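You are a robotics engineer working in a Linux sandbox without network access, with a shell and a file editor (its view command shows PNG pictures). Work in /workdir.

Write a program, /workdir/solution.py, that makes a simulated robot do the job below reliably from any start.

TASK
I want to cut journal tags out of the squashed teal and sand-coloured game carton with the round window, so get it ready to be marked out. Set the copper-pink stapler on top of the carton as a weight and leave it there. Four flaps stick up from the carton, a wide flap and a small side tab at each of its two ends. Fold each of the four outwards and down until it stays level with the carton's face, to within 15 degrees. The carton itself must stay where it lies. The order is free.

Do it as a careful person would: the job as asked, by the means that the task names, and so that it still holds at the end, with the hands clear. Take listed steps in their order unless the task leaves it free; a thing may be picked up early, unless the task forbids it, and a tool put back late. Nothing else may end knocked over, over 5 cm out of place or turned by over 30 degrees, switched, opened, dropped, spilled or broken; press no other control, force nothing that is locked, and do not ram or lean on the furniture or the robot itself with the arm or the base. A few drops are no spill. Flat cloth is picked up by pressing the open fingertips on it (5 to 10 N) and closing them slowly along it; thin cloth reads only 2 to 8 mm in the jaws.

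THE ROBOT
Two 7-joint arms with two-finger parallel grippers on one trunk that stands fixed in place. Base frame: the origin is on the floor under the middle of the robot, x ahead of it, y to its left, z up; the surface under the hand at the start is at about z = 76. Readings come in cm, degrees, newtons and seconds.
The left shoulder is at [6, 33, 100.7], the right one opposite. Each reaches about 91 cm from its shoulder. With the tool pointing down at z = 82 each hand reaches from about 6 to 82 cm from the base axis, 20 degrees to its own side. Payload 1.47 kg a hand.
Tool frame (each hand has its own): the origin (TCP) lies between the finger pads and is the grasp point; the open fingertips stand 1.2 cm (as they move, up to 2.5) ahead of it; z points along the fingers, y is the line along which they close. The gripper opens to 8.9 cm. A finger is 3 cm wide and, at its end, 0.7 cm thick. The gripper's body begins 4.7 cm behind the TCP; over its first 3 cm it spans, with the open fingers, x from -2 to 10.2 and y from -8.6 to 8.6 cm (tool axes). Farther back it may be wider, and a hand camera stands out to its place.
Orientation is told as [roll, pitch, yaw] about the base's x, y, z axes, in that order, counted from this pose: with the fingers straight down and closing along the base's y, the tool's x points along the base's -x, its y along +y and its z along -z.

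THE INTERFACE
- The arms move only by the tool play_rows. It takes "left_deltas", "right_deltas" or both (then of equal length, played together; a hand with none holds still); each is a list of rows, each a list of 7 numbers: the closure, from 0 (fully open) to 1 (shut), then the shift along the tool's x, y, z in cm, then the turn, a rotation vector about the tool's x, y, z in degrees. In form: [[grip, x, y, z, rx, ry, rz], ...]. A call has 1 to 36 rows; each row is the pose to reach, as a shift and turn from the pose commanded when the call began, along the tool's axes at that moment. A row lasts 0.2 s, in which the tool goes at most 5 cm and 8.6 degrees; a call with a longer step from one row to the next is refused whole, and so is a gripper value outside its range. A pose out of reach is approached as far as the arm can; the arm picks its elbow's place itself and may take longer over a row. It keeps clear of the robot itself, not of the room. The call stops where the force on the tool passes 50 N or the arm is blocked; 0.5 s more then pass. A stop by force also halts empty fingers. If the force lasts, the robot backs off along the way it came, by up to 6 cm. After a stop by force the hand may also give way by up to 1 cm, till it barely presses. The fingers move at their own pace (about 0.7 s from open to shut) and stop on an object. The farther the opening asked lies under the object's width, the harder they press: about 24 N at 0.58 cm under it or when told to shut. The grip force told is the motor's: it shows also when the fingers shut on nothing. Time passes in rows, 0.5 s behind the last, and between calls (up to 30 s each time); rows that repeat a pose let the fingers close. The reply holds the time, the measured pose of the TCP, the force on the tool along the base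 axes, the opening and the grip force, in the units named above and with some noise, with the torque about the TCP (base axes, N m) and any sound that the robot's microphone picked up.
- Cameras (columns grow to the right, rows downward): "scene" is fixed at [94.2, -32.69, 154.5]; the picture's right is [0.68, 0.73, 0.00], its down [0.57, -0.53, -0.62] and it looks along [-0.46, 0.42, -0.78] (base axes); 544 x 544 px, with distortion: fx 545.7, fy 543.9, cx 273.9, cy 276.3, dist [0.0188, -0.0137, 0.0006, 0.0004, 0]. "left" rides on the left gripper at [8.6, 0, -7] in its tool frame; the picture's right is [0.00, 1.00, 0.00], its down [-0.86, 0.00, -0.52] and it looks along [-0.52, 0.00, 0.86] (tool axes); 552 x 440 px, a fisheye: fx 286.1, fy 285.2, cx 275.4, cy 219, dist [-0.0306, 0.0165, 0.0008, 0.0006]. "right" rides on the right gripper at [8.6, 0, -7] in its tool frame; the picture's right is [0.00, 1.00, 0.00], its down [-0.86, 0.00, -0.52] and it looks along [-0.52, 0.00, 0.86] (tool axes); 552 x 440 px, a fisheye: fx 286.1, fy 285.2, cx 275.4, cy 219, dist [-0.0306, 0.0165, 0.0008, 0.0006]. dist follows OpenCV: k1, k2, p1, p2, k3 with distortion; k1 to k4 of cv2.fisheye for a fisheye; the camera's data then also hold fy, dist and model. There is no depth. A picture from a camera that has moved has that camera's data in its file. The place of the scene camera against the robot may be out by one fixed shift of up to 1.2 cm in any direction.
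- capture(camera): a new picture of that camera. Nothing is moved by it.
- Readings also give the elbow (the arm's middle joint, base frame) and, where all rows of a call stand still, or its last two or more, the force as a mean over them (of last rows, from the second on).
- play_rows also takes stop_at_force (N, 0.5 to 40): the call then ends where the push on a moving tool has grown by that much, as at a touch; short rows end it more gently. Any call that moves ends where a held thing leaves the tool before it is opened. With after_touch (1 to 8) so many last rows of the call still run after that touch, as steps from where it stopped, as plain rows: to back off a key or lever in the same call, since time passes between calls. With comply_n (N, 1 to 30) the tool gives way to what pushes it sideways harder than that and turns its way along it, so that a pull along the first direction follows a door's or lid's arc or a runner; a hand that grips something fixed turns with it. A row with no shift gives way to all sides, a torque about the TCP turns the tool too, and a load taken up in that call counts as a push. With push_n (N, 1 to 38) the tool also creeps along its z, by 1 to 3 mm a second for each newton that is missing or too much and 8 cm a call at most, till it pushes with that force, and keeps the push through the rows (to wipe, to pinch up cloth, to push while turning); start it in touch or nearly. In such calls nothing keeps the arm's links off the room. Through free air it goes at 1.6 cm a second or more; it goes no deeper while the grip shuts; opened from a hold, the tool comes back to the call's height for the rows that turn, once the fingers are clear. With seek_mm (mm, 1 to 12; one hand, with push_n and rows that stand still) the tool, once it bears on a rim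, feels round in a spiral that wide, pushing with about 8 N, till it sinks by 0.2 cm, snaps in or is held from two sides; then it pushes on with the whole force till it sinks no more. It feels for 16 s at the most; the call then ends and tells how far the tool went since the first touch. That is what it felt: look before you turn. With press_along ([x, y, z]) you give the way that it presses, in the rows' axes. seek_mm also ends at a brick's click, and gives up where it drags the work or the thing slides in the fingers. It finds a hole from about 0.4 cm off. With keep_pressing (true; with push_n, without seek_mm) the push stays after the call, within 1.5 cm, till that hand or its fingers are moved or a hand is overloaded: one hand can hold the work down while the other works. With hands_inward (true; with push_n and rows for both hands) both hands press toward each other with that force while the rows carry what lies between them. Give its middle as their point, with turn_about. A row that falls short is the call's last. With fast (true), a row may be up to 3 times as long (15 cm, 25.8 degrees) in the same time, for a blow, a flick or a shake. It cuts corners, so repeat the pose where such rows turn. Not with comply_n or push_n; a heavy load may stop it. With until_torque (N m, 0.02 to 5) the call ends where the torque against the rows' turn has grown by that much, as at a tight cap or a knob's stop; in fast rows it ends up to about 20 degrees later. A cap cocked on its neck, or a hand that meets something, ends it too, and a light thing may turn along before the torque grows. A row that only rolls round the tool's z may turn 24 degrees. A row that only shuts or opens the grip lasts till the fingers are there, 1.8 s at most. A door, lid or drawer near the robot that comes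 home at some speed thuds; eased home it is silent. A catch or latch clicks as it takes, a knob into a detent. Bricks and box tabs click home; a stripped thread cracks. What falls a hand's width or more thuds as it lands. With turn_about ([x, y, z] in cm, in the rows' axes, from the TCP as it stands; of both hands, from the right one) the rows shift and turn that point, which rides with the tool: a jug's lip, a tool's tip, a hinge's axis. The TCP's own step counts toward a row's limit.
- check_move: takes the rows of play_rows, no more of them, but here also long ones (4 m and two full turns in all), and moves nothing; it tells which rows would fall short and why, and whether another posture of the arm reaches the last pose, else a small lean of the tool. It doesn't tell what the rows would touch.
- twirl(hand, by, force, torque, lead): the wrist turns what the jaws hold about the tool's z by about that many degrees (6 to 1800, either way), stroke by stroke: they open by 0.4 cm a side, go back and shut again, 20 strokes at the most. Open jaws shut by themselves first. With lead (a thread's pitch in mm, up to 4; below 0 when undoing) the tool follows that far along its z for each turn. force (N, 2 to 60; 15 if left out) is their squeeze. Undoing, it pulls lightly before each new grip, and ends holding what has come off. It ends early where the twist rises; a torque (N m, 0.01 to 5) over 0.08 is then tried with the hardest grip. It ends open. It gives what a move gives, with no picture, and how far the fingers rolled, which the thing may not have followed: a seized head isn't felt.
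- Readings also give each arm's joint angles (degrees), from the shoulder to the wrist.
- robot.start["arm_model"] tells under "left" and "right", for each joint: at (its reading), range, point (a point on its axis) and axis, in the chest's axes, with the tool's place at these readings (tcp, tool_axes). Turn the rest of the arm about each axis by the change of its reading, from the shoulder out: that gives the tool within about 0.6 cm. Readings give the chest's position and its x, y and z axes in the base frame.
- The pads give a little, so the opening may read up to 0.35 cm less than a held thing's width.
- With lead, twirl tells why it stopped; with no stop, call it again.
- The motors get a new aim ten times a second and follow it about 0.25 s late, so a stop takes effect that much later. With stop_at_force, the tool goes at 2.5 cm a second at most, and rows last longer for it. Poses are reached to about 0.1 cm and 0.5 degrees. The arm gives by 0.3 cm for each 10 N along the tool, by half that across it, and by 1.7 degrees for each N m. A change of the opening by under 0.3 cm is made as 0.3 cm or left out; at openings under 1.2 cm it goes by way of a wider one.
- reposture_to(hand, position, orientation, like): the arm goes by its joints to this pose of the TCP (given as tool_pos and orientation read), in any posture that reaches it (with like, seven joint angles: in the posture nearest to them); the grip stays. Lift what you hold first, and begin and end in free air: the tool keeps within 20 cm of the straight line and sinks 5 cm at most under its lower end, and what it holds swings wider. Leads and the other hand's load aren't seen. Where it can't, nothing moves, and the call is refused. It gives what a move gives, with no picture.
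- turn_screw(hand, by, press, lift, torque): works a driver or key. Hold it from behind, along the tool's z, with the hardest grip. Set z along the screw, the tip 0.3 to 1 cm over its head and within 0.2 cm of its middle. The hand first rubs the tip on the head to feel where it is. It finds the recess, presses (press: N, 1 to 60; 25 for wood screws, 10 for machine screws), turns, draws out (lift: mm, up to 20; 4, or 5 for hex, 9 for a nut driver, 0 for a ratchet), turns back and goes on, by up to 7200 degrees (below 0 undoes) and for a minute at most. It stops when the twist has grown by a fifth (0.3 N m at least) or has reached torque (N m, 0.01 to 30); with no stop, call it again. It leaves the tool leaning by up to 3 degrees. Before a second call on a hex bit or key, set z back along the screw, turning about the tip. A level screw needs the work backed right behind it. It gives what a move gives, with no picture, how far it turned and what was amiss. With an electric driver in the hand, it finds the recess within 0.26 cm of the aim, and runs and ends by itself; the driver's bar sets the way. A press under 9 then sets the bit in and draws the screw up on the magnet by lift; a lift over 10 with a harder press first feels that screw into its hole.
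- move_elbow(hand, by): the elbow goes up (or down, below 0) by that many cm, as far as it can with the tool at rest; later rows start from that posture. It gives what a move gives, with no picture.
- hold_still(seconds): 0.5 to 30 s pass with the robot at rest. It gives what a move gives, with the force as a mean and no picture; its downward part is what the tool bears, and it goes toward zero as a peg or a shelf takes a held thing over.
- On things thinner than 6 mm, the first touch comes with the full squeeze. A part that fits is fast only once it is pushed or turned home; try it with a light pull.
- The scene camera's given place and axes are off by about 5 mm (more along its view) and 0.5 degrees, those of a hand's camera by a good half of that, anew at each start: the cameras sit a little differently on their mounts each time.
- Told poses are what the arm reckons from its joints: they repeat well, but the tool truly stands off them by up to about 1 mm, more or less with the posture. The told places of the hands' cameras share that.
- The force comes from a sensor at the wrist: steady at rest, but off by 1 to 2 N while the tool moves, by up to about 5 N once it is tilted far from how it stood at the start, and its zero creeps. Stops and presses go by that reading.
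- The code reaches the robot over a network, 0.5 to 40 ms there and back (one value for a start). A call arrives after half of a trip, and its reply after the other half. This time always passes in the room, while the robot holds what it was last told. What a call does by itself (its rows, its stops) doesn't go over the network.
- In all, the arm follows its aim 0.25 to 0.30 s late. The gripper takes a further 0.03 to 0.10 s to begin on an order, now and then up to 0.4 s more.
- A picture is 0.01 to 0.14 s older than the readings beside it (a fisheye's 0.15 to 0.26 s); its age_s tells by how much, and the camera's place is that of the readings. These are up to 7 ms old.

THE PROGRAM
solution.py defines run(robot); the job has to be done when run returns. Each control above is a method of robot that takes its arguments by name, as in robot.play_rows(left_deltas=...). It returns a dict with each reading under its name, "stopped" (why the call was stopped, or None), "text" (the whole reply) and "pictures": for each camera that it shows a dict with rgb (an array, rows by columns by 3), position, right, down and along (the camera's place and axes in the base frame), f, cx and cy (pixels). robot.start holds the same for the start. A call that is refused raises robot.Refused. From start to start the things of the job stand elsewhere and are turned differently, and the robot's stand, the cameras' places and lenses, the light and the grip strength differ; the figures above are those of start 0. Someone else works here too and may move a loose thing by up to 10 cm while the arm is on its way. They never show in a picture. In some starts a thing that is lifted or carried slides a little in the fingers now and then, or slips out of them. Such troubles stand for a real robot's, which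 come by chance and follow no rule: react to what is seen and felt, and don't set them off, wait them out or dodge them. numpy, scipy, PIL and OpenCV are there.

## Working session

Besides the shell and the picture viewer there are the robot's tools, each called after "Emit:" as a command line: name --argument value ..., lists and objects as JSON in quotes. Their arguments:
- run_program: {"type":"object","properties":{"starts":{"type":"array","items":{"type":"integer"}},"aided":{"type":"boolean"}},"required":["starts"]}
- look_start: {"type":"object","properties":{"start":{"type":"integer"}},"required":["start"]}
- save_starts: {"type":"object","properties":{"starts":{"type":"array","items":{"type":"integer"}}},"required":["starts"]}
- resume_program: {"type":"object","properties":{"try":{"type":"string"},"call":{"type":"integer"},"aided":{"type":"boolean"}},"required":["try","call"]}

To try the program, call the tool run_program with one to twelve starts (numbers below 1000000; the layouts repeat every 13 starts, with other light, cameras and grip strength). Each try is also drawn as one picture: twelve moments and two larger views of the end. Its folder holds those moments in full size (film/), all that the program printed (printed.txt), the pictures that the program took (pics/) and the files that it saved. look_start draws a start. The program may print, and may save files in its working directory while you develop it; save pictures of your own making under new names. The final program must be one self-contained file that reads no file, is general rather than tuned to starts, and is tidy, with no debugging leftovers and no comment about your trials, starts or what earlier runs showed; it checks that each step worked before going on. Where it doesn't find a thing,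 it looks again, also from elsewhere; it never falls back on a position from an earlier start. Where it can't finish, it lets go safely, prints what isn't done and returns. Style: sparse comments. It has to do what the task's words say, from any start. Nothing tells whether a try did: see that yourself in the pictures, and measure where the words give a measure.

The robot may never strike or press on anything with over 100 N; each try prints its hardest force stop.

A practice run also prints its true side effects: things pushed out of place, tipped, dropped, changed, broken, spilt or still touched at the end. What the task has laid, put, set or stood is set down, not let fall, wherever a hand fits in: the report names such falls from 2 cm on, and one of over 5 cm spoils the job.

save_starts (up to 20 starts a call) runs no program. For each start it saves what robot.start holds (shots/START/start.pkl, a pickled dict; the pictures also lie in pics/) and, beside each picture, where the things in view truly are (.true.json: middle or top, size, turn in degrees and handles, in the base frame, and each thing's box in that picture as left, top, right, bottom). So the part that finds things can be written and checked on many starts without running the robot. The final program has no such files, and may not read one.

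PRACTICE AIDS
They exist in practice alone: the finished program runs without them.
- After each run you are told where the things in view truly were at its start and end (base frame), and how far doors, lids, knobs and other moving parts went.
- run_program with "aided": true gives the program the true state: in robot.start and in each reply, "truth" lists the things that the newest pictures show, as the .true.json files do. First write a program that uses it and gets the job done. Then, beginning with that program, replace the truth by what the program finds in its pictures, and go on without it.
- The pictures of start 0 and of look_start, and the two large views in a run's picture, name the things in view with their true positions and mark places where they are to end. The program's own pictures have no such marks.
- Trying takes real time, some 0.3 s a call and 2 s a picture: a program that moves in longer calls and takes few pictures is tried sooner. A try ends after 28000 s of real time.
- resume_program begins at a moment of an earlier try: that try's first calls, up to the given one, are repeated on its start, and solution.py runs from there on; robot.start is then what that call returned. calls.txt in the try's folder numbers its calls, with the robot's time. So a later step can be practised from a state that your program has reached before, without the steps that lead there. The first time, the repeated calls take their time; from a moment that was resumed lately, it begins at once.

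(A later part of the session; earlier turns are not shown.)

View /workdir/runs/010_start1/film.png

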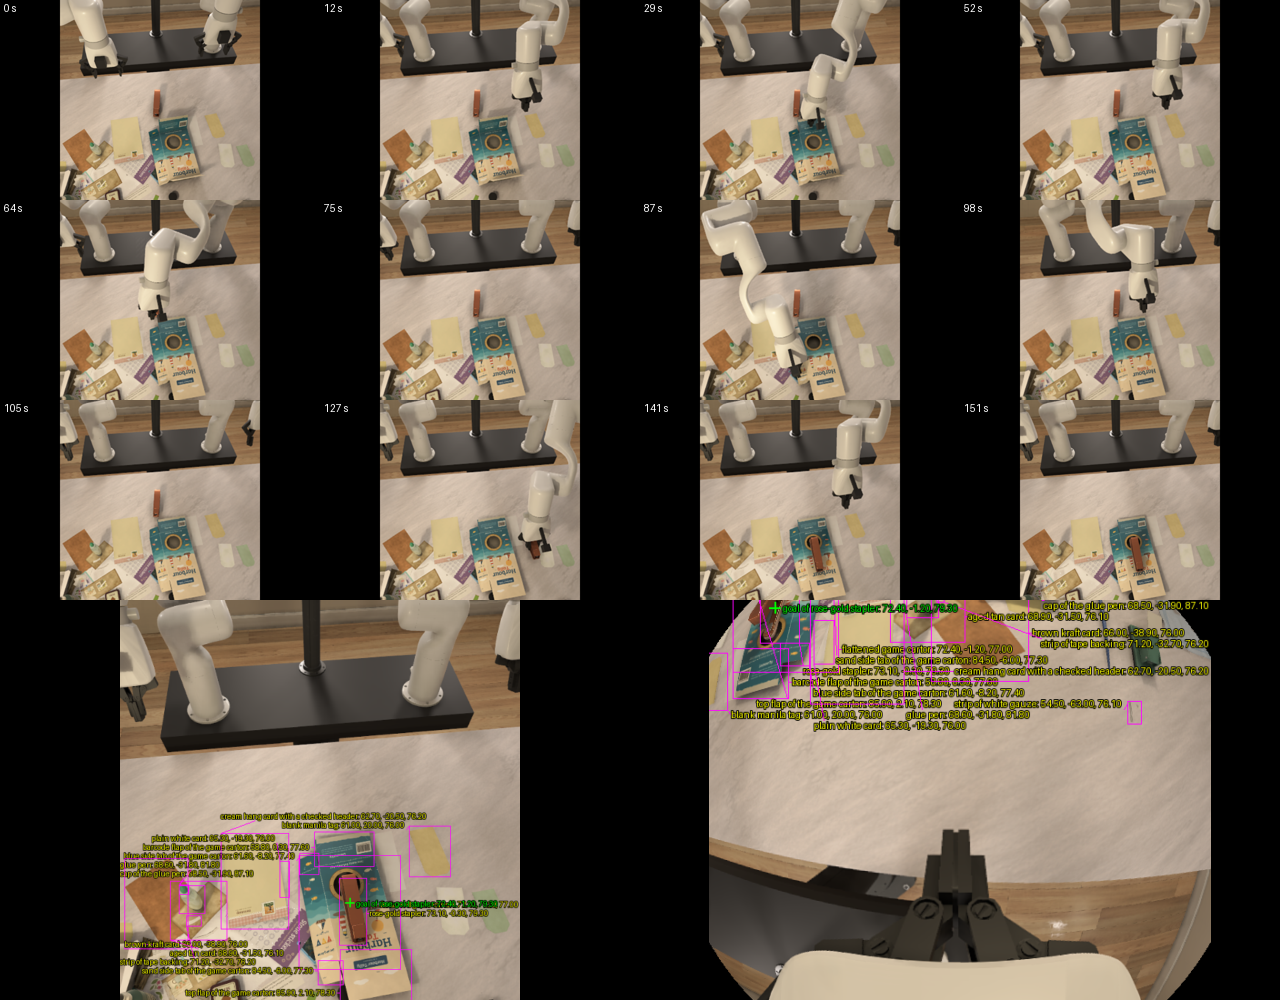

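Emit:
run_program --starts '[16,18,19,20,21,22,23,24,25,26]' --aided true

```text
start 16: the program ran to its end; ended at 190 s after 121 calls; force stops 0; side effects: none; picture: runs/011_start16/film.png
truly, at the start (base frame, cm): rose-gold stapler middle [35.7, 11.6, 77.4], turned 155.0 degrees; flattened game carton middle [67.4, -1.2, 77.0], turned -90.0 degrees; barcode flap of the game carton middle [55.4, 0.4, 80.7], turned to 70.0 degrees (shut -5.0, open 150.0); blue side tab of the game carton middle [57.7, -8.4, 78.6], turned to 70.0 degrees (shut -5.0, open 150.0); top flap of the game carton middle [78.1, 2.1, 81.4], turned to 70.0 degrees (shut -5.0, open 150.0); sand side tab of the game carton middle [78.6, -6.5, 78.6], turned to 70.0 degrees (shut -5.0, open 150.0); cap of the glue pen middle [63.5, -31.9, 87.1], turned -116.0 degrees; glue pen middle [63.6, -31.8, 81.8], turned -116.0 degrees; blank manila tag middle [56.0, 20.0, 76.0], turned -84.0 degrees; long white offcut middle [57.4, 8.6, 76.0], turned -89.0 degrees; aged tan card middle [63.9, -31.5, 76.1], turned -135.0 degrees; stapler arm middle [34.9, 11.9, 80.7], turned to -0.0 degrees (shut 0.0, open 7.0); brown kraft card middle [61.0, -38.9, 76.0], turned -56.0 degrees; cream hang card with a checked header middle [57.7, -20.5, 76.2], turned -85.0 degrees; strip of tape backing middle [66.2, -32.7, 76.2], its own corners [[65.3, -31.5, 76.3], [66.3, -34.1, 76.2], [67.1, -34.0, 76.2], [65.9, -31.2, 76.3]], 100% lying open; staple magazine middle [35.6, 11.6, 78.6], turned to -0.0 degrees (shut 0.0, open 4.0)
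truly, at the end (base frame, cm): rose-gold stapler middle [68.4, -0.2, 79.3], turned -176.0 degrees; flattened game carton middle [67.3, -1.2, 77.0], turned -90.0 degrees; barcode flap of the game carton middle [53.7, 0.2, 77.5], turned to 6.3 degrees (shut -5.0, open 150.0); blue side tab of the game carton middle [56.6, -8.2, 77.3], turned to 5.1 degrees (shut -5.0, open 150.0); top flap of the game carton middle [80.8, 2.3, 78.2], turned to 0.1 degrees (shut -5.0, open 150.0); sand side tab of the game carton middle [79.5, -5.9, 77.2], turned to 1.1 degrees (shut -5.0, open 150.0); cap of the glue pen middle [63.5, -31.9, 87.1], turned -116.0 degrees; glue pen middle [63.6, -31.8, 81.8], turned -116.0 degrees; brown kraft card middle [61.0, -38.9, 76.0], turned -56.0 degrees; strip of white gauze middle [49.5, -63.0, 76.1], its own corners [[47.3, -56.0, 76.1], [48.1, -70.5, 76.0], [51.7, -70.2, 76.0], [50.7, -55.6, 76.2]], 96% lying open; blank manila tag middle [56.0, 20.0, 76.0], turned -84.0 degrees; cream hang card with a checked header middle [57.7, -20.5, 76.2], turned -85.0 degrees; aged tan card middle [63.9, -31.5, 76.1], turned -135.0 degrees; strip of tape backing middle [66.2, -32.7, 76.2], its own corners [[65.3, -31.5, 76.3], [66.3, -34.1, 76.2], [67.1, -34.0, 76.2], [65.9, -31.2, 76.3]], 100% lying open; plain white card middle [60.3, -19.2, 76.0], turned -97.0 degrees; pale yellow card middle [67.2, -47.8, 76.0], turned -96.0 degrees
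truly, parts that move: barcode flap of the game carton turns from -5 (shut) to 150 (open) degrees: 70 at the start, 6.3 to 70 on the way, 6.3 at the end; blue side tab of the game carton turns from -5 (shut) to 150 (open) degrees: 70 at the start, 5.1 to 70 on the way, 5.1 at the end; top flap of the game carton turns from -5 (shut) to 150 (open) degrees: 70 at the start, 0.1 to 70 on the way, 0.1 at the end; sand side tab of the game carton turns from -5 (shut) to 150 (open) degrees: 70 at the start, 1.1 to 70 on the way, 1.1 at the end; stapler arm turns from 0 (shut) to 7 (open) degrees: -0 at the start, -0 to -0 on the way, -0 at the end; staple magazine turns from 0 (shut) to 4 (open) degrees: -0 at the start, -0 to -0 on the way, -0 at the end
Trying again: the right hand fell short (None)

start 18: the program ran to its end; ended at 125 s after 78 calls; force stops 0; side effects: none; picture: runs/011_start18/film.png
truly, at the start (base frame, cm): rose-gold stapler middle [38.1, 0.4, 77.4], turned 26.0 degrees; flattened game carton middle [67.4, -1.2, 77.0], turned -90.0 degrees; barcode flap of the game carton middle [55.4, 0.4, 80.7], turned to 70.0 degrees (shut -5.0, open 150.0); blue side tab of the game carton middle [57.7, -8.4, 78.6], turned to 70.0 degrees (shut -5.0, open 150.0); top flap of the game carton middle [78.1, 2.1, 81.4], turned to 70.0 degrees (shut -5.0, open 150.0); sand side tab of the game carton middle [78.6, -6.6, 78.6], turned to 70.0 degrees (shut -5.0, open 150.0); blank manila tag middle [56.0, 20.0, 76.0], turned -84.0 degrees; long white offcut middle [57.4, 8.6, 76.0], turned -89.0 degrees; stapler arm middle [38.8, 0.7, 80.7], turned to -0.0 degrees (shut 0.0, open 7.0); cap of the glue pen middle [63.5, -31.9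, 87.1], turned -116.0 degrees; blank ivory tag middle [70.0, 21.0, 76.0], turned -98.0 degrees; staple magazine middle [38.1, 0.4, 78.6], turned to -0.0 degrees (shut 0.0, open 4.0); blank sage tag middle [71.0, 29.0, 76.0], turned -86.0 degrees; cream hang card with a checked header middle [57.7, -20.5, 76.2], turned -85.0 degrees; glue pen middle [63.6, -31.8, 81.8], turned -116.0 degrees; plain white card middle [60.3, -19.3, 76.0], turned -97.0 degrees
truly, at the end (base frame, cm): rose-gold stapler middle [68.4, -0.3, 79.3], turned 4.0 degrees; flattened game carton middle [67.5, -1.3, 77.0], turned -90.0 degrees; barcode flap of the game carton middle [53.8, 0.1, 77.5], turned to 6.5 degrees (shut -5.0, open 150.0); blue side tab of the game carton middle [56.7, -8.3, 77.3], turned to 7.2 degrees (shut -5.0, open 150.0); top flap of the game carton middle [80.9, 2.2, 78.3], turned to 2.4 degrees (shut -5.0, open 150.0); sand side tab of the game carton middle [79.6, -6.0, 77.2], turned to 1.9 degrees (shut -5.0, open 150.0); cap of the glue pen middle [63.5, -31.9, 87.1], turned -116.0 degrees; glue pen middle [63.6, -31.8, 81.8], turned -116.0 degrees; brown kraft card middle [61.0, -38.9, 76.0], turned -56.0 degrees; blank manila tag middle [56.0, 20.0, 76.0], turned -84.0 degrees; strip of white gauze middle [49.5, -63.0, 76.1], its own corners [[47.3, -56.0, 76.1], [48.1, -70.5, 76.0], [51.7, -70.3, 76.0], [50.7, -55.6, 76.2]], 96% lying open; cream hang card with a checked header middle [57.7, -20.5, 76.2], turned -85.0 degrees; aged tan card middle [63.9, -31.5, 76.1], turned -135.0 degrees; strip of tape backing middle [66.2, -32.7, 76.2], its own corners [[65.3, -31.5, 76.3], [66.3, -34.2, 76.2], [67.1, -34.0, 76.2], [65.9, -31.2, 76.3]], 100% lying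 open; plain white card middle [60.3, -19.3, 76.0], turned -97.0 degrees; pale yellow card middle [67.2, -47.8, 76.0], turned -96.0 degrees
truly, parts that move: barcode flap of the game carton turns from -5 (shut) to 150 (open) degrees: 70 at the start, 6.5 to 70 on the way, 6.5 at the end; blue side tab of the game carton turns from -5 (shut) to 150 (open) degrees: 70 at the start, 7.2 to 70 on the way, 7.2 at the end; top flap of the game carton turns from -5 (shut) to 150 (open) degrees: 70 at the start, 2.4 to 70 on the way, 2.4 at the end; sand side tab of the game carton turns from -5 (shut) to 150 (open) degrees: 70 at the start, 1.9 to 70 on the way, 1.9 at the end; stapler arm turns from 0 (shut) to 7 (open) degrees: -0 at the start, -0 to -0 on the way, -0 at the end; staple magazine turns from 0 (shut) to 4 (open) degrees: -0 at the start, -0 to -0 on the way, -0 at the end

start 19: the program ran to its end; ended at 127 s after 78 calls; force stops 0; side effects: none; picture: runs/011_start19/film.png
truly, at the start (base frame, cm): rose-gold stapler middle [35.6, -7.7, 77.4], turned 79.0 degrees; flattened game carton middle [67.4, -1.2, 77.0], turned -90.0 degrees; barcode flap of the game carton middle [55.4, 0.4, 80.7], turned to 70.0 degrees (shut -5.0, open 150.0); blue side tab of the game carton middle [57.7, -8.4, 78.6], turned to 70.0 degrees (shut -5.0, open 150.0); top flap of the game carton middle [78.1, 2.1, 81.4], turned to 70.0 degrees (shut -5.0, open 150.0); sand side tab of the game carton middle [78.6, -6.6, 78.6], turned to 70.0 degrees (shut -5.0, open 150.0); stapler arm middle [35.7, -6.9, 80.7], turned to -0.0 degrees (shut 0.0, open 7.0); long white offcut middle [57.4, 8.6, 76.0], turned -89.0 degrees; blank manila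 tag middle [56.0, 20.0, 76.0], turned -84.0 degrees; staple magazine middle [35.6, -7.7, 78.6], turned to -0.0 degrees (shut 0.0, open 4.0); cap of the glue pen middle [63.5, -31.9, 87.1], turned -116.0 degrees; cream hang card with a checked header middle [57.7, -20.5, 76.2], turned -85.0 degrees; glue pen middle [63.6, -31.8, 81.8], turned -116.0 degrees; plain white card middle [60.3, -19.3, 76.0], turned -97.0 degrees; blank ivory tag middle [70.0, 21.0, 76.0], turned -98.0 degrees; windmill postage stamp middle [65.3, -17.3, 76.3], turned -86.0 degrees
truly, at the end (base frame, cm): rose-gold stapler middle [68.1, -0.1, 79.3], turned 4.0 degrees; flattened game carton middle [67.5, -1.2, 77.0], turned -90.0 degrees; barcode flap of the game carton middle [53.8, 0.2, 77.5], turned to 5.4 degrees (shut -5.0, open 150.0); blue side tab of the game carton middle [56.7, -8.1, 77.1], turned to -0.5 degrees (shut -5.0, open 150.0); top flap of the game carton middle [80.9, 2.3, 78.3], turned to 2.0 degrees (shut -5.0, open 150.0); sand side tab of the game carton middle [79.6, -5.9, 77.3], turned to 3.4 degrees (shut -5.0, open 150.0); cap of the glue pen middle [63.5, -31.9, 87.1], turned -116.0 degrees; glue pen middle [63.6, -31.8, 81.8], turned -116.0 degrees; brown kraft card middle [61.0, -38.9, 76.0], turned -56.0 degrees; strip of white gauze middle [49.5, -63.0, 76.1], its own corners [[47.3, -56.0, 76.1], [48.1, -70.5, 76.0], [51.7, -70.3, 76.0], [50.7, -55.6, 76.2]], 96% lying open; blank manila tag middle [56.0, 20.0, 76.0], turned -84.0 degrees; cream hang card with a checked header middle [57.7, -20.5, 76.2], turned -85.0 degrees; aged tan card middle [63.9, -31.5, 76.1], turned -135.0 degrees; strip of tape backing middle [66.2, -32.7, 76.2], its own corners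 [[65.3, -31.5, 76.3], [66.3, -34.2, 76.2], [67.1, -34.0, 76.2], [65.9, -31.2, 76.3]], 100% lying open; plain white card middle [60.3, -19.3, 76.0], turned -97.0 degrees; pale yellow card middle [67.2, -47.8, 76.0], turned -96.0 degrees
truly, parts that move: barcode flap of the game carton turns from -5 (shut) to 150 (open) degrees: 70 at the start, 5.4 to 70 on the way, 5.4 at the end; blue side tab of the game carton turns from -5 (shut) to 150 (open) degrees: 70 at the start, -0.5 to 70 on the way, -0.5 at the end; top flap of the game carton turns from -5 (shut) to 150 (open) degrees: 70 at the start, 2 to 70 on the way, 2 at the end; sand side tab of the game carton turns from -5 (shut) to 150 (open) degrees: 70 at the start, 3.4 to 70 on the way, 3.4 at the end; stapler arm turns from 0 (shut) to 7 (open) degrees: -0 at the start, -0 to -0 on the way, -0 at the end; staple magazine turns from 0 (shut) to 4 (open) degrees: -0 at the start, -0 to -0 on the way, -0 at the end

start 20: the program ran to its end; ended at 149 s after 90 calls; force stops 0; side effects: none; picture: runs/011_start20/film.png
truly, at the start (base frame, cm): rose-gold stapler middle [39.5, 13.0, 77.4], turned 133.0 degrees; flattened game carton middle [67.4, -1.2, 77.0], turned -90.0 degrees; barcode flap of the game carton middle [55.4, 0.4, 80.7], turned to 70.0 degrees (shut -5.0, open 150.0); blue side tab of the game carton middle [57.7, -8.4, 78.6], turned to 70.0 degrees (shut -5.0, open 150.0); top flap of the game carton middle [78.1, 2.1, 81.4], turned to 70.0 degrees (shut -5.0, open 150.0); sand side tab of the game carton middle [78.6, -6.6, 78.6], turned to 70.0 degrees (shut -5.0, open 150.0); stapler arm middle [39.0, 13.6, 80.7], turned to -0.0 degrees (shut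 0.0, open 7.0); staple magazine middle [39.5, 13.1, 78.6], turned to -0.0 degrees (shut 0.0, open 4.0); blank manila tag middle [56.0, 20.0, 76.0], turned -84.0 degrees; long white offcut middle [57.4, 8.6, 76.0], turned -89.0 degrees; cap of the glue pen middle [63.5, -31.9, 87.1], turned -116.0 degrees; cream hang card with a checked header middle [57.7, -20.5, 76.2], turned -85.0 degrees; plain white card middle [60.3, -19.3, 76.0], turned -97.0 degrees; glue pen middle [63.6, -31.8, 81.8], turned -116.0 degrees; blank ivory tag middle [70.0, 21.0, 76.0], turned -98.0 degrees; windmill postage stamp middle [65.3, -17.3, 76.3], turned -86.0 degrees
truly, at the end (base frame, cm): rose-gold stapler middle [68.4, -0.3, 79.3], turned -176.0 degrees; flattened game carton middle [67.4, -1.2, 77.0], turned -90.0 degrees; barcode flap of the game carton middle [53.8, 0.3, 77.5], turned to 6.2 degrees (shut -5.0, open 150.0); blue side tab of the game carton middle [56.6, -8.1, 77.2], turned to 4.4 degrees (shut -5.0, open 150.0); top flap of the game carton middle [80.9, 2.2, 78.3], turned to 1.1 degrees (shut -5.0, open 150.0); sand side tab of the game carton middle [79.5, -5.9, 77.3], turned to 2.8 degrees (shut -5.0, open 150.0); cap of the glue pen middle [63.5, -31.9, 87.1], turned -116.0 degrees; glue pen middle [63.6, -31.8, 81.8], turned -116.0 degrees; brown kraft card middle [61.0, -38.9, 76.0], turned -56.0 degrees; blank manila tag middle [56.0, 20.0, 76.0], turned -84.0 degrees; strip of white gauze middle [49.5, -63.0, 76.1], its own corners [[47.3, -56.0, 76.1], [48.1, -70.5, 76.0], [51.7, -70.3, 76.0], [50.7, -55.6, 76.2]], 96% lying open; cream hang card with a checked header middle [57.7, -20.5, 76.2], turned -85.0 degrees; aged tan card middle [63.9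, -31.5, 76.1], turned -135.0 degrees; strip of tape backing middle [66.2, -32.7, 76.2], its own corners [[65.3, -31.5, 76.3], [66.3, -34.2, 76.2], [67.1, -34.0, 76.2], [65.9, -31.2, 76.3]], 100% lying open; plain white card middle [60.3, -19.3, 76.0], turned -97.0 degrees; pale yellow card middle [67.2, -47.8, 76.0], turned -96.0 degrees
truly, parts that move: barcode flap of the game carton turns from -5 (shut) to 150 (open) degrees: 70 at the start, 6.2 to 70 on the way, 6.2 at the end; blue side tab of the game carton turns from -5 (shut) to 150 (open) degrees: 70 at the start, 4.4 to 70 on the way, 4.4 at the end; top flap of the game carton turns from -5 (shut) to 150 (open) degrees: 70 at the start, 1.1 to 70 on the way, 1.1 at the end; sand side tab of the game carton turns from -5 (shut) to 150 (open) degrees: 70 at the start, 2.8 to 70 on the way, 2.8 at the end; stapler arm turns from 0 (shut) to 7 (open) degrees: -0 at the start, -0 to -0 on the way, -0 at the end; staple magazine turns from 0 (shut) to 4 (open) degrees: -0 at the start, -0 to -0 on the way, -0 at the end

start 21: the program ran to its end; ended at 147 s after 87 calls; force stops 0; side effects: none; picture: runs/011_start21/film.png
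truly, at the start (base frame, cm): rose-gold stapler middle [40.7, 7.7, 77.4], turned 29.0 degrees; flattened game carton middle [72.4, -1.2, 77.0], turned -90.0 degrees; barcode flap of the game carton middle [60.4, 0.4, 80.7], turned to 70.0 degrees (shut -5.0, open 150.0); blue side tab of the game carton middle [62.7, -8.4, 78.6], turned to 70.0 degrees (shut -5.0, open 150.0); top flap of the game carton middle [83.1, 2.1, 81.4], turned to 70.0 degrees (shut -5.0, open 150.0); sand side tab of the game carton middle [83.6, -6.6, 78.6], turned to 70.0 degrees (shut -5.0, open 150.0); stapler arm middle [41.4, 8.1, 80.7], turned to -0.0 degrees (shut 0.0, open 7.0); staple magazine middle [40.8, 7.7, 78.6], turned to -0.0 degrees (shut 0.0, open 4.0); cream hang card with a checked header middle [62.7, -20.5, 76.2], turned -85.0 degrees; blank manila tag middle [61.0, 20.0, 76.0], turned -84.0 degrees; long white offcut middle [62.4, 8.6, 76.0], turned -89.0 degrees; cap of the glue pen middle [68.5, -31.9, 87.1], turned -116.0 degrees; plain white card middle [65.3, -19.3, 76.0], turned -97.0 degrees; glue pen middle [68.6, -31.8, 81.8], turned -116.0 degrees; windmill postage stamp middle [70.3, -17.3, 76.3], turned -86.0 degrees; plum-headed sticker card sealed in its sleeve middle [72.4, -17.3, 76.1], turned -132.0 degrees
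truly, at the end (base frame, cm): rose-gold stapler middle [73.3, -0.4, 79.3], turned 4.0 degrees; flattened game carton middle [72.4, -1.2, 77.0], turned -90.0 degrees; barcode flap of the game carton middle [58.8, 0.3, 77.5], turned to 6.1 degrees (shut -5.0, open 150.0); blue side tab of the game carton middle [61.6, -8.1, 77.4], turned to 9.1 degrees (shut -5.0, open 150.0); top flap of the game carton middle [85.9, 2.1, 78.3], turned to 1.2 degrees (shut -5.0, open 150.0); sand side tab of the game carton middle [84.5, -6.0, 77.3], turned to 3.0 degrees (shut -5.0, open 150.0); cap of the glue pen middle [68.5, -31.9, 87.1], turned -116.0 degrees; glue pen middle [68.6, -31.8, 81.8], turned -116.0 degrees; brown kraft card middle [66.0, -38.9, 76.0], turned -56.0 degrees; strip of white gauze middle [54.5, -63.0, 76.1], its own corners [[52.3, -56.0, 76.1], [53.1, -70.5, 76.0], [56.7, -70.3, 76.0], [55.7, -55.6, 76.2]], 96% lying open; blank manila tag middle [61.0, 20.0, 76.0], turned -84.0 degrees; cream hang card with a checked header middle [62.7, -20.5, 76.2], turned -85.0 degrees; aged tan card middle [68.9, -31.5, 76.1], turned -135.0 degrees; plain white card middle [65.3, -19.3, 76.0], turned -97.0 degrees; strip of tape backing middle [71.2, -32.7, 76.2], its own corners [[70.3, -31.5, 76.3], [71.3, -34.2, 76.2], [72.1, -34.0, 76.2], [70.9, -31.2, 76.3]], 100% lying open
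truly, parts that move: barcode flap of the game carton turns from -5 (shut) to 150 (open) degrees: 70 at the start, 6.1 to 70 on the way, 6.1 at the end; blue side tab of the game carton turns from -5 (shut) to 150 (open) degrees: 70 at the start, 9.1 to 70 on the way, 9.1 at the end; top flap of the game carton turns from -5 (shut) to 150 (open) degrees: 70 at the start, 1.2 to 70 on the way, 1.2 at the end; sand side tab of the game carton turns from -5 (shut) to 150 (open) degrees: 70 at the start, 3 to 70 on the way, 3 at the end; stapler arm turns from 0 (shut) to 7 (open) degrees: -0 at the start, -0 to -0 on the way, -0 at the end; staple magazine turns from 0 (shut) to 4 (open) degrees: -0 at the start, -0 to -0 on the way, -0 at the end

start 22: the program ran to its end; ended at 149 s after 88 calls; force stops 0; side effects: none; picture: runs/011_start22/film.png
truly, at the start (base frame, cm): rose-gold stapler middle [30.5, -2.0, 77.4], turned 79.0 degrees; flattened game carton middle [67.4, -1.2, 77.0], turned -90.0 degrees; barcode flap of the game carton middle [55.4, 0.4, 80.7], turned to 70.0 degrees (shut -5.0, open 150.0); blue side tab of the game carton middle [57.7, -8.4, 78.6], turned to 70.0 degrees (shut -5.0, open 150.0); top flap of the game carton middle [78.1, 2.1, 81.4], turned to 70.0 degrees (shut -5.0, open 150.0); sand side tab of the game carton middle [78.6, -6.6, 78.6], turned to 70.0 degrees (shut -5.0, open 150.0); cap of the glue pen middle [63.5, -31.9, 87.1], turned -116.0 degrees; stapler arm middle [30.6, -1.2, 80.7], turned to -0.0 degrees (shut 0.0, open 7.0); cream hang card with a checked header middle [57.7, -20.5, 76.2], turned -85.0 degrees; blank manila tag middle [56.0, 20.0, 76.0], turned -84.0 degrees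; staple magazine middle [30.5, -2.0, 78.6], turned to -0.0 degrees (shut 0.0, open 4.0); glue pen middle [63.6, -31.8, 81.8], turned -116.0 degrees; plain white card middle [60.3, -19.3, 76.0], turned -97.0 degrees; long white offcut middle [57.4, 8.6, 76.0], turned -89.0 degrees; windmill postage stamp middle [65.3, -17.3, 76.3], turned -86.0 degrees; aged tan card middle [63.9, -31.5, 76.1], turned -135.0 degrees
truly, at the end (base frame, cm): rose-gold stapler middle [68.0, 0.0, 79.3], turned 4.0 degrees; flattened game carton middle [67.5, -1.2, 77.0], turned -90.0 degrees; barcode flap of the game carton middle [53.8, 0.2, 77.5], turned to 5.7 degrees (shut -5.0, open 150.0); blue side tab of the game carton middle [56.7, -8.2, 77.3], turned to 5.9 degrees (shut -5.0, open 150.0); top flap of the game carton middle [80.9, 2.2, 78.3], turned to 1.4 degrees (shut -5.0, open 150.0); sand side tab of the game carton middle [79.6, -5.9, 77.3], turned to 2.5 degrees (shut -5.0, open 150.0); cap of the glue pen middle [63.5, -31.9, 87.1], turned -116.0 degrees; glue pen middle [63.6, -31.8, 81.8], turned -116.0 degrees; brown kraft card middle [61.0, -38.9, 76.0], turned -56.0 degrees; blank manila tag middle [56.0, 20.0, 76.0], turned -84.0 degrees; strip of white gauze middle [49.5, -63.0, 76.1], its own corners [[47.3, -56.0, 76.1], [48.1, -70.5, 76.0], [51.7, -70.3, 76.0], [50.7, -55.6, 76.2]], 96% lying open; cream hang card with a checked header middle [57.7, -20.5, 76.2], turned -85.0 degrees; aged tan card middle [63.9, -31.5, 76.1], turned -135.0 degrees; strip of tape backing middle [66.2, -32.7, 76.2], its own corners [[65.3, -31.5, 76.3], [66.3, -34.2, 76.2], [67.1, -34.0, 76.2], [65.9, -31.2, 76.3]], 100% lying open; plain white card middle [60.3, -19.3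, 76.0], turned -97.0 degrees; pale yellow card middle [67.2, -47.8, 76.0], turned -96.0 degrees
truly, parts that move: barcode flap of the game carton turns from -5 (shut) to 150 (open) degrees: 70 at the start, 5.7 to 70 on the way, 5.7 at the end; blue side tab of the game carton turns from -5 (shut) to 150 (open) degrees: 70 at the start, 5.9 to 70 on the way, 5.9 at the end; top flap of the game carton turns from -5 (shut) to 150 (open) degrees: 70 at the start, 1.4 to 70 on the way, 1.4 at the end; sand side tab of the game carton turns from -5 (shut) to 150 (open) degrees: 70 at the start, 2.5 to 70 on the way, 2.5 at the end; stapler arm turns from 0 (shut) to 7 (open) degrees: -0 at the start, -0 to -0 on the way, -0 at the end; staple magazine turns from 0 (shut) to 4 (open) degrees: -0 at the start, -0 to -0 on the way, -0 at the end

start 23: the program ran to its end; ended at 146 s after 87 calls; force stops 0; side effects: none; picture: runs/011_start23/film.png
truly, at the start (base frame, cm): rose-gold stapler middle [28.3, 12.9, 77.4], turned -109.0 degrees; flattened game carton middle [67.4, -1.2, 77.0], turned -90.0 degrees; barcode flap of the game carton middle [55.4, 0.4, 80.7], turned to 70.0 degrees (shut -5.0, open 150.0); blue side tab of the game carton middle [57.7, -8.4, 78.6], turned to 70.0 degrees (shut -5.0, open 150.0); top flap of the game carton middle [78.1, 2.1, 81.4], turned to 70.0 degrees (shut -5.0, open 150.0); sand side tab of the game carton middle [78.6, -6.6, 78.6], turned to 70.0 degrees (shut -5.0, open 150.0); blank manila tag middle [56.0, 20.0, 76.0], turned -84.0 degrees; stapler arm middle [28.0, 12.1, 80.7], turned to -0.0 degrees (shut 0.0, open 7.0); staple magazine middle [28.3, 12.8, 78.6], turned to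 -0.0 degrees (shut 0.0, open 4.0); long white offcut middle [57.4, 8.6, 76.0], turned -89.0 degrees; cap of the glue pen middle [63.5, -31.9, 87.1], turned -116.0 degrees; cream hang card with a checked header middle [57.7, -20.5, 76.2], turned -85.0 degrees; plain white card middle [60.3, -19.3, 76.0], turned -97.0 degrees; glue pen middle [63.6, -31.8, 81.8], turned -116.0 degrees; blank ivory tag middle [70.0, 21.0, 76.0], turned -98.0 degrees; windmill postage stamp middle [65.3, -17.3, 76.3], turned -86.0 degrees
truly, at the end (base frame, cm): rose-gold stapler middle [69.0, -0.2, 79.3], turned -176.0 degrees; flattened game carton middle [67.4, -1.3, 77.0], turned -91.0 degrees; barcode flap of the game carton middle [53.8, 0.3, 77.6], turned to 7.8 degrees (shut -5.0, open 150.0); blue side tab of the game carton middle [56.6, -8.1, 77.4], turned to 9.6 degrees (shut -5.0, open 150.0); top flap of the game carton middle [80.8, 2.0, 78.3], turned to 2.2 degrees (shut -5.0, open 150.0); sand side tab of the game carton middle [79.5, -6.1, 77.2], turned to 1.3 degrees (shut -5.0, open 150.0); cap of the glue pen middle [63.5, -31.9, 87.1], turned -116.0 degrees; glue pen middle [63.6, -31.8, 81.8], turned -116.0 degrees; brown kraft card middle [61.0, -38.9, 76.0], turned -56.0 degrees; strip of white gauze middle [49.5, -63.0, 76.1], its own corners [[47.3, -56.0, 76.1], [48.1, -70.5, 76.0], [51.7, -70.3, 76.0], [50.7, -55.6, 76.2]], 96% lying open; blank manila tag middle [56.0, 20.0, 76.0], turned -84.0 degrees; cream hang card with a checked header middle [57.7, -20.5, 76.2], turned -85.0 degrees; aged tan card middle [63.9, -31.5, 76.1], turned -134.0 degrees; strip of tape backing middle [66.2, -32.7, 76.2], its own corners [[65.3, -31.5, 76.3], [66.3, -34.2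, 76.2], [67.1, -34.0, 76.2], [65.9, -31.2, 76.3]], 100% lying open; plain white card middle [60.3, -19.3, 76.0], turned -97.0 degrees; pale yellow card middle [67.2, -47.8, 76.0], turned -96.0 degrees
truly, parts that move: barcode flap of the game carton turns from -5 (shut) to 150 (open) degrees: 70 at the start, 7.8 to 70 on the way, 7.8 at the end; blue side tab of the game carton turns from -5 (shut) to 150 (open) degrees: 70 at the start, 9.6 to 70 on the way, 9.6 at the end; top flap of the game carton turns from -5 (shut) to 150 (open) degrees: 70 at the start, 2.2 to 70 on the way, 2.2 at the end; sand side tab of the game carton turns from -5 (shut) to 150 (open) degrees: 70 at the start, 1.3 to 70 on the way, 1.3 at the end; stapler arm turns from 0 (shut) to 7 (open) degrees: -0 at the start, -0 to -0 on the way, -0 at the end; staple magazine turns from 0 (shut) to 4 (open) degrees: -0 at the start, -0 to -0 on the way, -0 at the end

start 24: the program ran to its end; ended at 150 s after 89 calls; force stops 0; side effects: none; picture: runs/011_start24/film.png
truly, at the start (base frame, cm): rose-gold stapler middle [40.1, -9.9, 77.4], turned 158.0 degrees; flattened game carton middle [72.4, -1.2, 77.0], turned -90.0 degrees; barcode flap of the game carton middle [60.4, 0.4, 80.7], turned to 70.0 degrees (shut -5.0, open 150.0); blue side tab of the game carton middle [62.7, -8.4, 78.6], turned to 70.0 degrees (shut -5.0, open 150.0); top flap of the game carton middle [83.1, 2.1, 81.4], turned to 70.0 degrees (shut -5.0, open 150.0); sand side tab of the game carton middle [83.6, -6.5, 78.6], turned to 70.0 degrees (shut -5.0, open 150.0); stapler arm middle [39.3, -9.6, 80.7], turned to -0.0 degrees (shut 0.0, open 7.0); cap of the glue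 pen middle [68.5, -31.9, 87.1], turned -116.0 degrees; staple magazine middle [40.0, -9.9, 78.6], turned to -0.0 degrees (shut 0.0, open 4.0); cream hang card with a checked header middle [62.7, -20.5, 76.2], turned -85.0 degrees; glue pen middle [68.6, -31.8, 81.8], turned -116.0 degrees; plain white card middle [65.3, -19.2, 76.0], turned -97.0 degrees; aged tan card middle [68.9, -31.5, 76.1], turned -135.0 degrees; windmill postage stamp middle [70.3, -17.3, 76.3], turned -86.0 degrees; brown kraft card middle [66.0, -38.9, 76.0], turned -56.0 degrees; strip of tape backing middle [71.2, -32.7, 76.2], its own corners [[70.3, -31.5, 76.3], [71.3, -34.1, 76.2], [72.1, -34.0, 76.2], [70.9, -31.2, 76.3]], 100% lying open
truly, at the end (base frame, cm): rose-gold stapler middle [73.2, -0.2, 79.3], turned -176.0 degrees; flattened game carton middle [72.5, -1.2, 77.0], turned -90.0 degrees; barcode flap of the game carton middle [58.8, 0.3, 77.6], turned to 7.2 degrees (shut -5.0, open 150.0); blue side tab of the game carton middle [61.7, -8.2, 77.4], turned to 9.0 degrees (shut -5.0, open 150.0); top flap of the game carton middle [85.9, 2.2, 78.3], turned to 1.0 degrees (shut -5.0, open 150.0); sand side tab of the game carton middle [84.6, -5.9, 77.1], turned to -4.7 degrees (shut -5.0, open 150.0); cap of the glue pen middle [68.5, -31.9, 87.1], turned -116.0 degrees; glue pen middle [68.6, -31.8, 81.8], turned -116.0 degrees; brown kraft card middle [66.0, -38.9, 76.0], turned -56.0 degrees; strip of white gauze middle [54.5, -63.0, 76.1], its own corners [[52.3, -56.0, 76.1], [53.1, -70.5, 76.0], [56.7, -70.2, 76.0], [55.7, -55.6, 76.2]], 96% lying open; blank manila tag middle [61.0, 20.0, 76.0], turned -84.0 degrees; cream hang card with a checked header middle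 [62.7, -20.4, 76.2], turned -85.0 degrees; aged tan card middle [68.9, -31.5, 76.1], turned -135.0 degrees; plain white card middle [65.3, -19.2, 76.0], turned -97.0 degrees; strip of tape backing middle [71.2, -32.7, 76.2], its own corners [[70.3, -31.5, 76.3], [71.3, -34.1, 76.2], [72.1, -34.0, 76.2], [70.9, -31.2, 76.3]], 100% lying open
truly, parts that move: barcode flap of the game carton turns from -5 (shut) to 150 (open) degrees: 70 at the start, 7.2 to 70 on the way, 7.2 at the end; blue side tab of the game carton turns from -5 (shut) to 150 (open) degrees: 70 at the start, 9 to 70 on the way, 9 at the end; top flap of the game carton turns from -5 (shut) to 150 (open) degrees: 70 at the start, 1 to 70 on the way, 1 at the end; sand side tab of the game carton turns from -5 (shut) to 150 (open) degrees: 70 at the start, -4.7 to 70 on the way, -4.7 at the end; stapler arm turns from 0 (shut) to 7 (open) degrees: -0 at the start, -0 to -0 on the way, -0 at the end; staple magazine turns from 0 (shut) to 4 (open) degrees: -0 at the start, -0 to -0 on the way, -0 at the end
   SOUND 89.3 ['heard: thud']

start 25: the program ran to its end; ended at 156 s after 91 calls; force stops 0; side effects: none; picture: runs/011_start25/film.png
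truly, at the start (base frame, cm): rose-gold stapler middle [24.9, -6.7, 77.4], turned -114.0 degrees; flattened game carton middle [67.4, -1.2, 77.0], turned -90.0 degrees; barcode flap of the game carton middle [55.4, 0.4, 80.7], turned to 70.0 degrees (shut -5.0, open 150.0); blue side tab of the game carton middle [57.7, -8.4, 78.6], turned to 70.0 degrees (shut -5.0, open 150.0); top flap of the game carton middle [78.1, 2.1, 81.4], turned to 70.0 degrees (shut -5.0, open 150.0); sand side tab of the game carton middle [78.6, -6.6, 78.6], turned to 70.0 degrees (shut -5.0, open 150.0); blank manila tag middle [56.0, 20.0, 76.0], turned -84.0 degrees; cap of the glue pen middle [63.5, -31.9, 87.1], turned -116.0 degrees; long white offcut middle [57.4, 8.6, 76.0], turned -89.0 degrees; stapler arm middle [24.6, -7.4, 80.7], turned to -0.0 degrees (shut 0.0, open 7.0); cream hang card with a checked header middle [57.7, -20.5, 76.2], turned -85.0 degrees; staple magazine middle [24.9, -6.7, 78.6], turned to -0.0 degrees (shut 0.0, open 4.0); glue pen middle [63.6, -31.8, 81.8], turned -116.0 degrees; plain white card middle [60.3, -19.3, 76.0], turned -97.0 degrees; windmill postage stamp middle [65.3, -17.3, 76.3], turned -86.0 degrees; blank ivory tag middle [70.0, 21.0, 76.0], turned -98.0 degrees
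truly, at the end (base frame, cm): rose-gold stapler middle [67.9, -0.4, 79.3], turned -175.0 degrees; flattened game carton middle [67.4, -1.2, 77.0], turned -90.0 degrees; barcode flap of the game carton middle [53.8, 0.3, 77.6], turned to 7.2 degrees (shut -5.0, open 150.0); blue side tab of the game carton middle [56.6, -8.1, 77.3], turned to 6.3 degrees (shut -5.0, open 150.0); top flap of the game carton middle [80.8, 2.3, 78.2], turned to 0.8 degrees (shut -5.0, open 150.0); sand side tab of the game carton middle [79.5, -5.9, 77.3], turned to 2.4 degrees (shut -5.0, open 150.0); cap of the glue pen middle [63.5, -31.9, 87.1], turned -116.0 degrees; glue pen middle [63.6, -31.8, 81.8], turned -116.0 degrees; brown kraft card middle [61.0, -38.9, 76.0], turned -56.0 degrees; blank manila tag middle [56.0, 20.0, 76.0], turned -84.0 degrees; strip of white gauze middle [49.5, -63.0, 76.1], its own corners [[47.3, -56.0, 76.1], [48.1, -70.5, 76.0], [51.7, -70.3, 76.0], [50.7, -55.6, 76.2]], 96% lying open; cream hang card with a checked header middle [57.7, -20.5, 76.2], turned -85.0 degrees; aged tan card middle [63.9, -31.5, 76.1], turned -135.0 degrees; strip of tape backing middle [66.2, -32.7, 76.2], its own corners [[65.3, -31.5, 76.3], [66.3, -34.2, 76.2], [67.1, -34.0, 76.2], [65.9, -31.2, 76.3]], 100% lying open; plain white card middle [60.3, -19.3, 76.0], turned -97.0 degrees; pale yellow card middle [67.2, -47.8, 76.0], turned -96.0 degrees
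truly, parts that move: barcode flap of the game carton turns from -5 (shut) to 150 (open) degrees: 70 at the start, 7.2 to 70 on the way, 7.2 at the end; blue side tab of the game carton turns from -5 (shut) to 150 (open) degrees: 70 at the start, 6.3 to 70 on the way, 6.3 at the end; top flap of the game carton turns from -5 (shut) to 150 (open) degrees: 70 at the start, 0.8 to 70 on the way, 0.8 at the end; sand side tab of the game carton turns from -5 (shut) to 150 (open) degrees: 70 at the start, 2.4 to 70 on the way, 2.4 at the end; stapler arm turns from 0 (shut) to 7 (open) degrees: -0 at the start, -0 to -0 on the way, -0 at the end; staple magazine turns from 0 (shut) to 4 (open) degrees: -0 at the start, -0 to -0 on the way, -0 at the end

start 26: the program ran to its end; ended at 159 s after 98 calls; force stops 0; side effects: none; picture: runs/011_start26/film.png
truly, at the start (base frame, cm): rose-gold stapler middle [47.4, 19.2, 77.4], turned 179.0 degrees; flattened game carton middle [72.4, -1.2, 77.0], turned -90.0 degrees; barcode flap of the game carton middle [60.4, 0.4, 80.7], turned to 70.0 degrees (shut -5.0, open 150.0); blue side tab of the game carton middle [62.7, -8.4, 78.6], turned to 70.0 degrees (shut -5.0, open 150.0); top flap of the game carton middle [83.1, 2.1, 81.4], turned to 70.0 degrees (shut -5.0, open 150.0); sand side tab of the game carton middle [83.6, -6.6, 78.6], turned to 70.0 degrees (shut -5.0, open 150.0); cap of the glue pen middle [68.5, -31.9, 87.1], turned -116.0 degrees; glue pen middle [68.6, -31.8, 81.8], turned -116.0 degrees; cream hang card with a checked header middle [62.7, -20.5, 76.2], turned -85.0 degrees; plain white card middle [65.3, -19.3, 76.0], turned -97.0 degrees; aged tan card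 middle [68.9, -31.5, 76.1], turned -135.0 degrees; brown kraft card middle [66.0, -38.9, 76.0], turned -56.0 degrees; stapler arm middle [46.6, 19.2, 80.7], turned to -0.0 degrees (shut 0.0, open 7.0); windmill postage stamp middle [70.3, -17.3, 76.3], turned -86.0 degrees; thin torn strip middle [74.2, -29.9, 76.0], its own corners [[72.9, -28.0, 76.0], [74.6, -32.3, 76.0], [74.9, -32.3, 76.0], [74.6, -29.7, 76.0]], 100% lying open; plum-headed sticker card sealed in its sleeve middle [72.4, -17.3, 76.1], turned -132.0 degrees
truly, at the end (base frame, cm): rose-gold stapler middle [73.1, -0.4, 79.3], turned -177.0 degrees; flattened game carton middle [72.5, -1.2, 77.0], turned -90.0 degrees; barcode flap of the game carton middle [58.9, 0.3, 77.6], turned to 7.6 degrees (shut -5.0, open 150.0); blue side tab of the game carton middle [61.7, -8.2, 77.4], turned to 9.4 degrees (shut -5.0, open 150.0); top flap of the game carton middle [85.9, 2.1, 78.3], turned to 1.3 degrees (shut -5.0, open 150.0); sand side tab of the game carton middle [84.6, -6.0, 77.2], turned to -1.5 degrees (shut -5.0, open 150.0); cap of the glue pen middle [68.5, -31.9, 87.1], turned -116.0 degrees; glue pen middle [68.6, -31.8, 81.8], turned -116.0 degrees; brown kraft card middle [66.0, -38.9, 76.0], turned -56.0 degrees; strip of white gauze middle [54.5, -63.0, 76.1], its own corners [[52.3, -56.0, 76.1], [53.1, -70.5, 76.0], [56.7, -70.3, 76.0], [55.7, -55.6, 76.2]], 96% lying open; blank manila tag middle [61.0, 20.0, 76.0], turned -84.0 degrees; cream hang card with a checked header middle [62.7, -20.5, 76.2], turned -85.0 degrees; aged tan card middle [68.9, -31.5, 76.1], turned -135.0 degrees; plain white card middle [65.3, -19.3, 76.0], turned -97.0 degrees; strip of tape backing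 middle [71.2, -32.7, 76.2], its own corners [[70.3, -31.5, 76.3], [71.3, -34.2, 76.2], [72.1, -34.0, 76.2], [70.9, -31.2, 76.3]], 100% lying open
truly, parts that move: barcode flap of the game carton turns from -5 (shut) to 150 (open) degrees: 70 at the start, 7.6 to 70 on the way, 7.6 at the end; blue side tab of the game carton turns from -5 (shut) to 150 (open) degrees: 70 at the start, 9.4 to 70 on the way, 9.4 at the end; top flap of the game carton turns from -5 (shut) to 150 (open) degrees: 70 at the start, 1.3 to 70 on the way, 1.3 at the end; sand side tab of the game carton turns from -5 (shut) to 150 (open) degrees: 70 at the start, -1.5 to 70 on the way, -1.5 at the end; stapler arm turns from 0 (shut) to 7 (open) degrees: -0 at the start, -0 to -0 on the way, -0 at the end; staple magazine turns from 0 (shut) to 4 (open) degrees: -0 at the start, -0 to -0 on the way, -0 at the end
```

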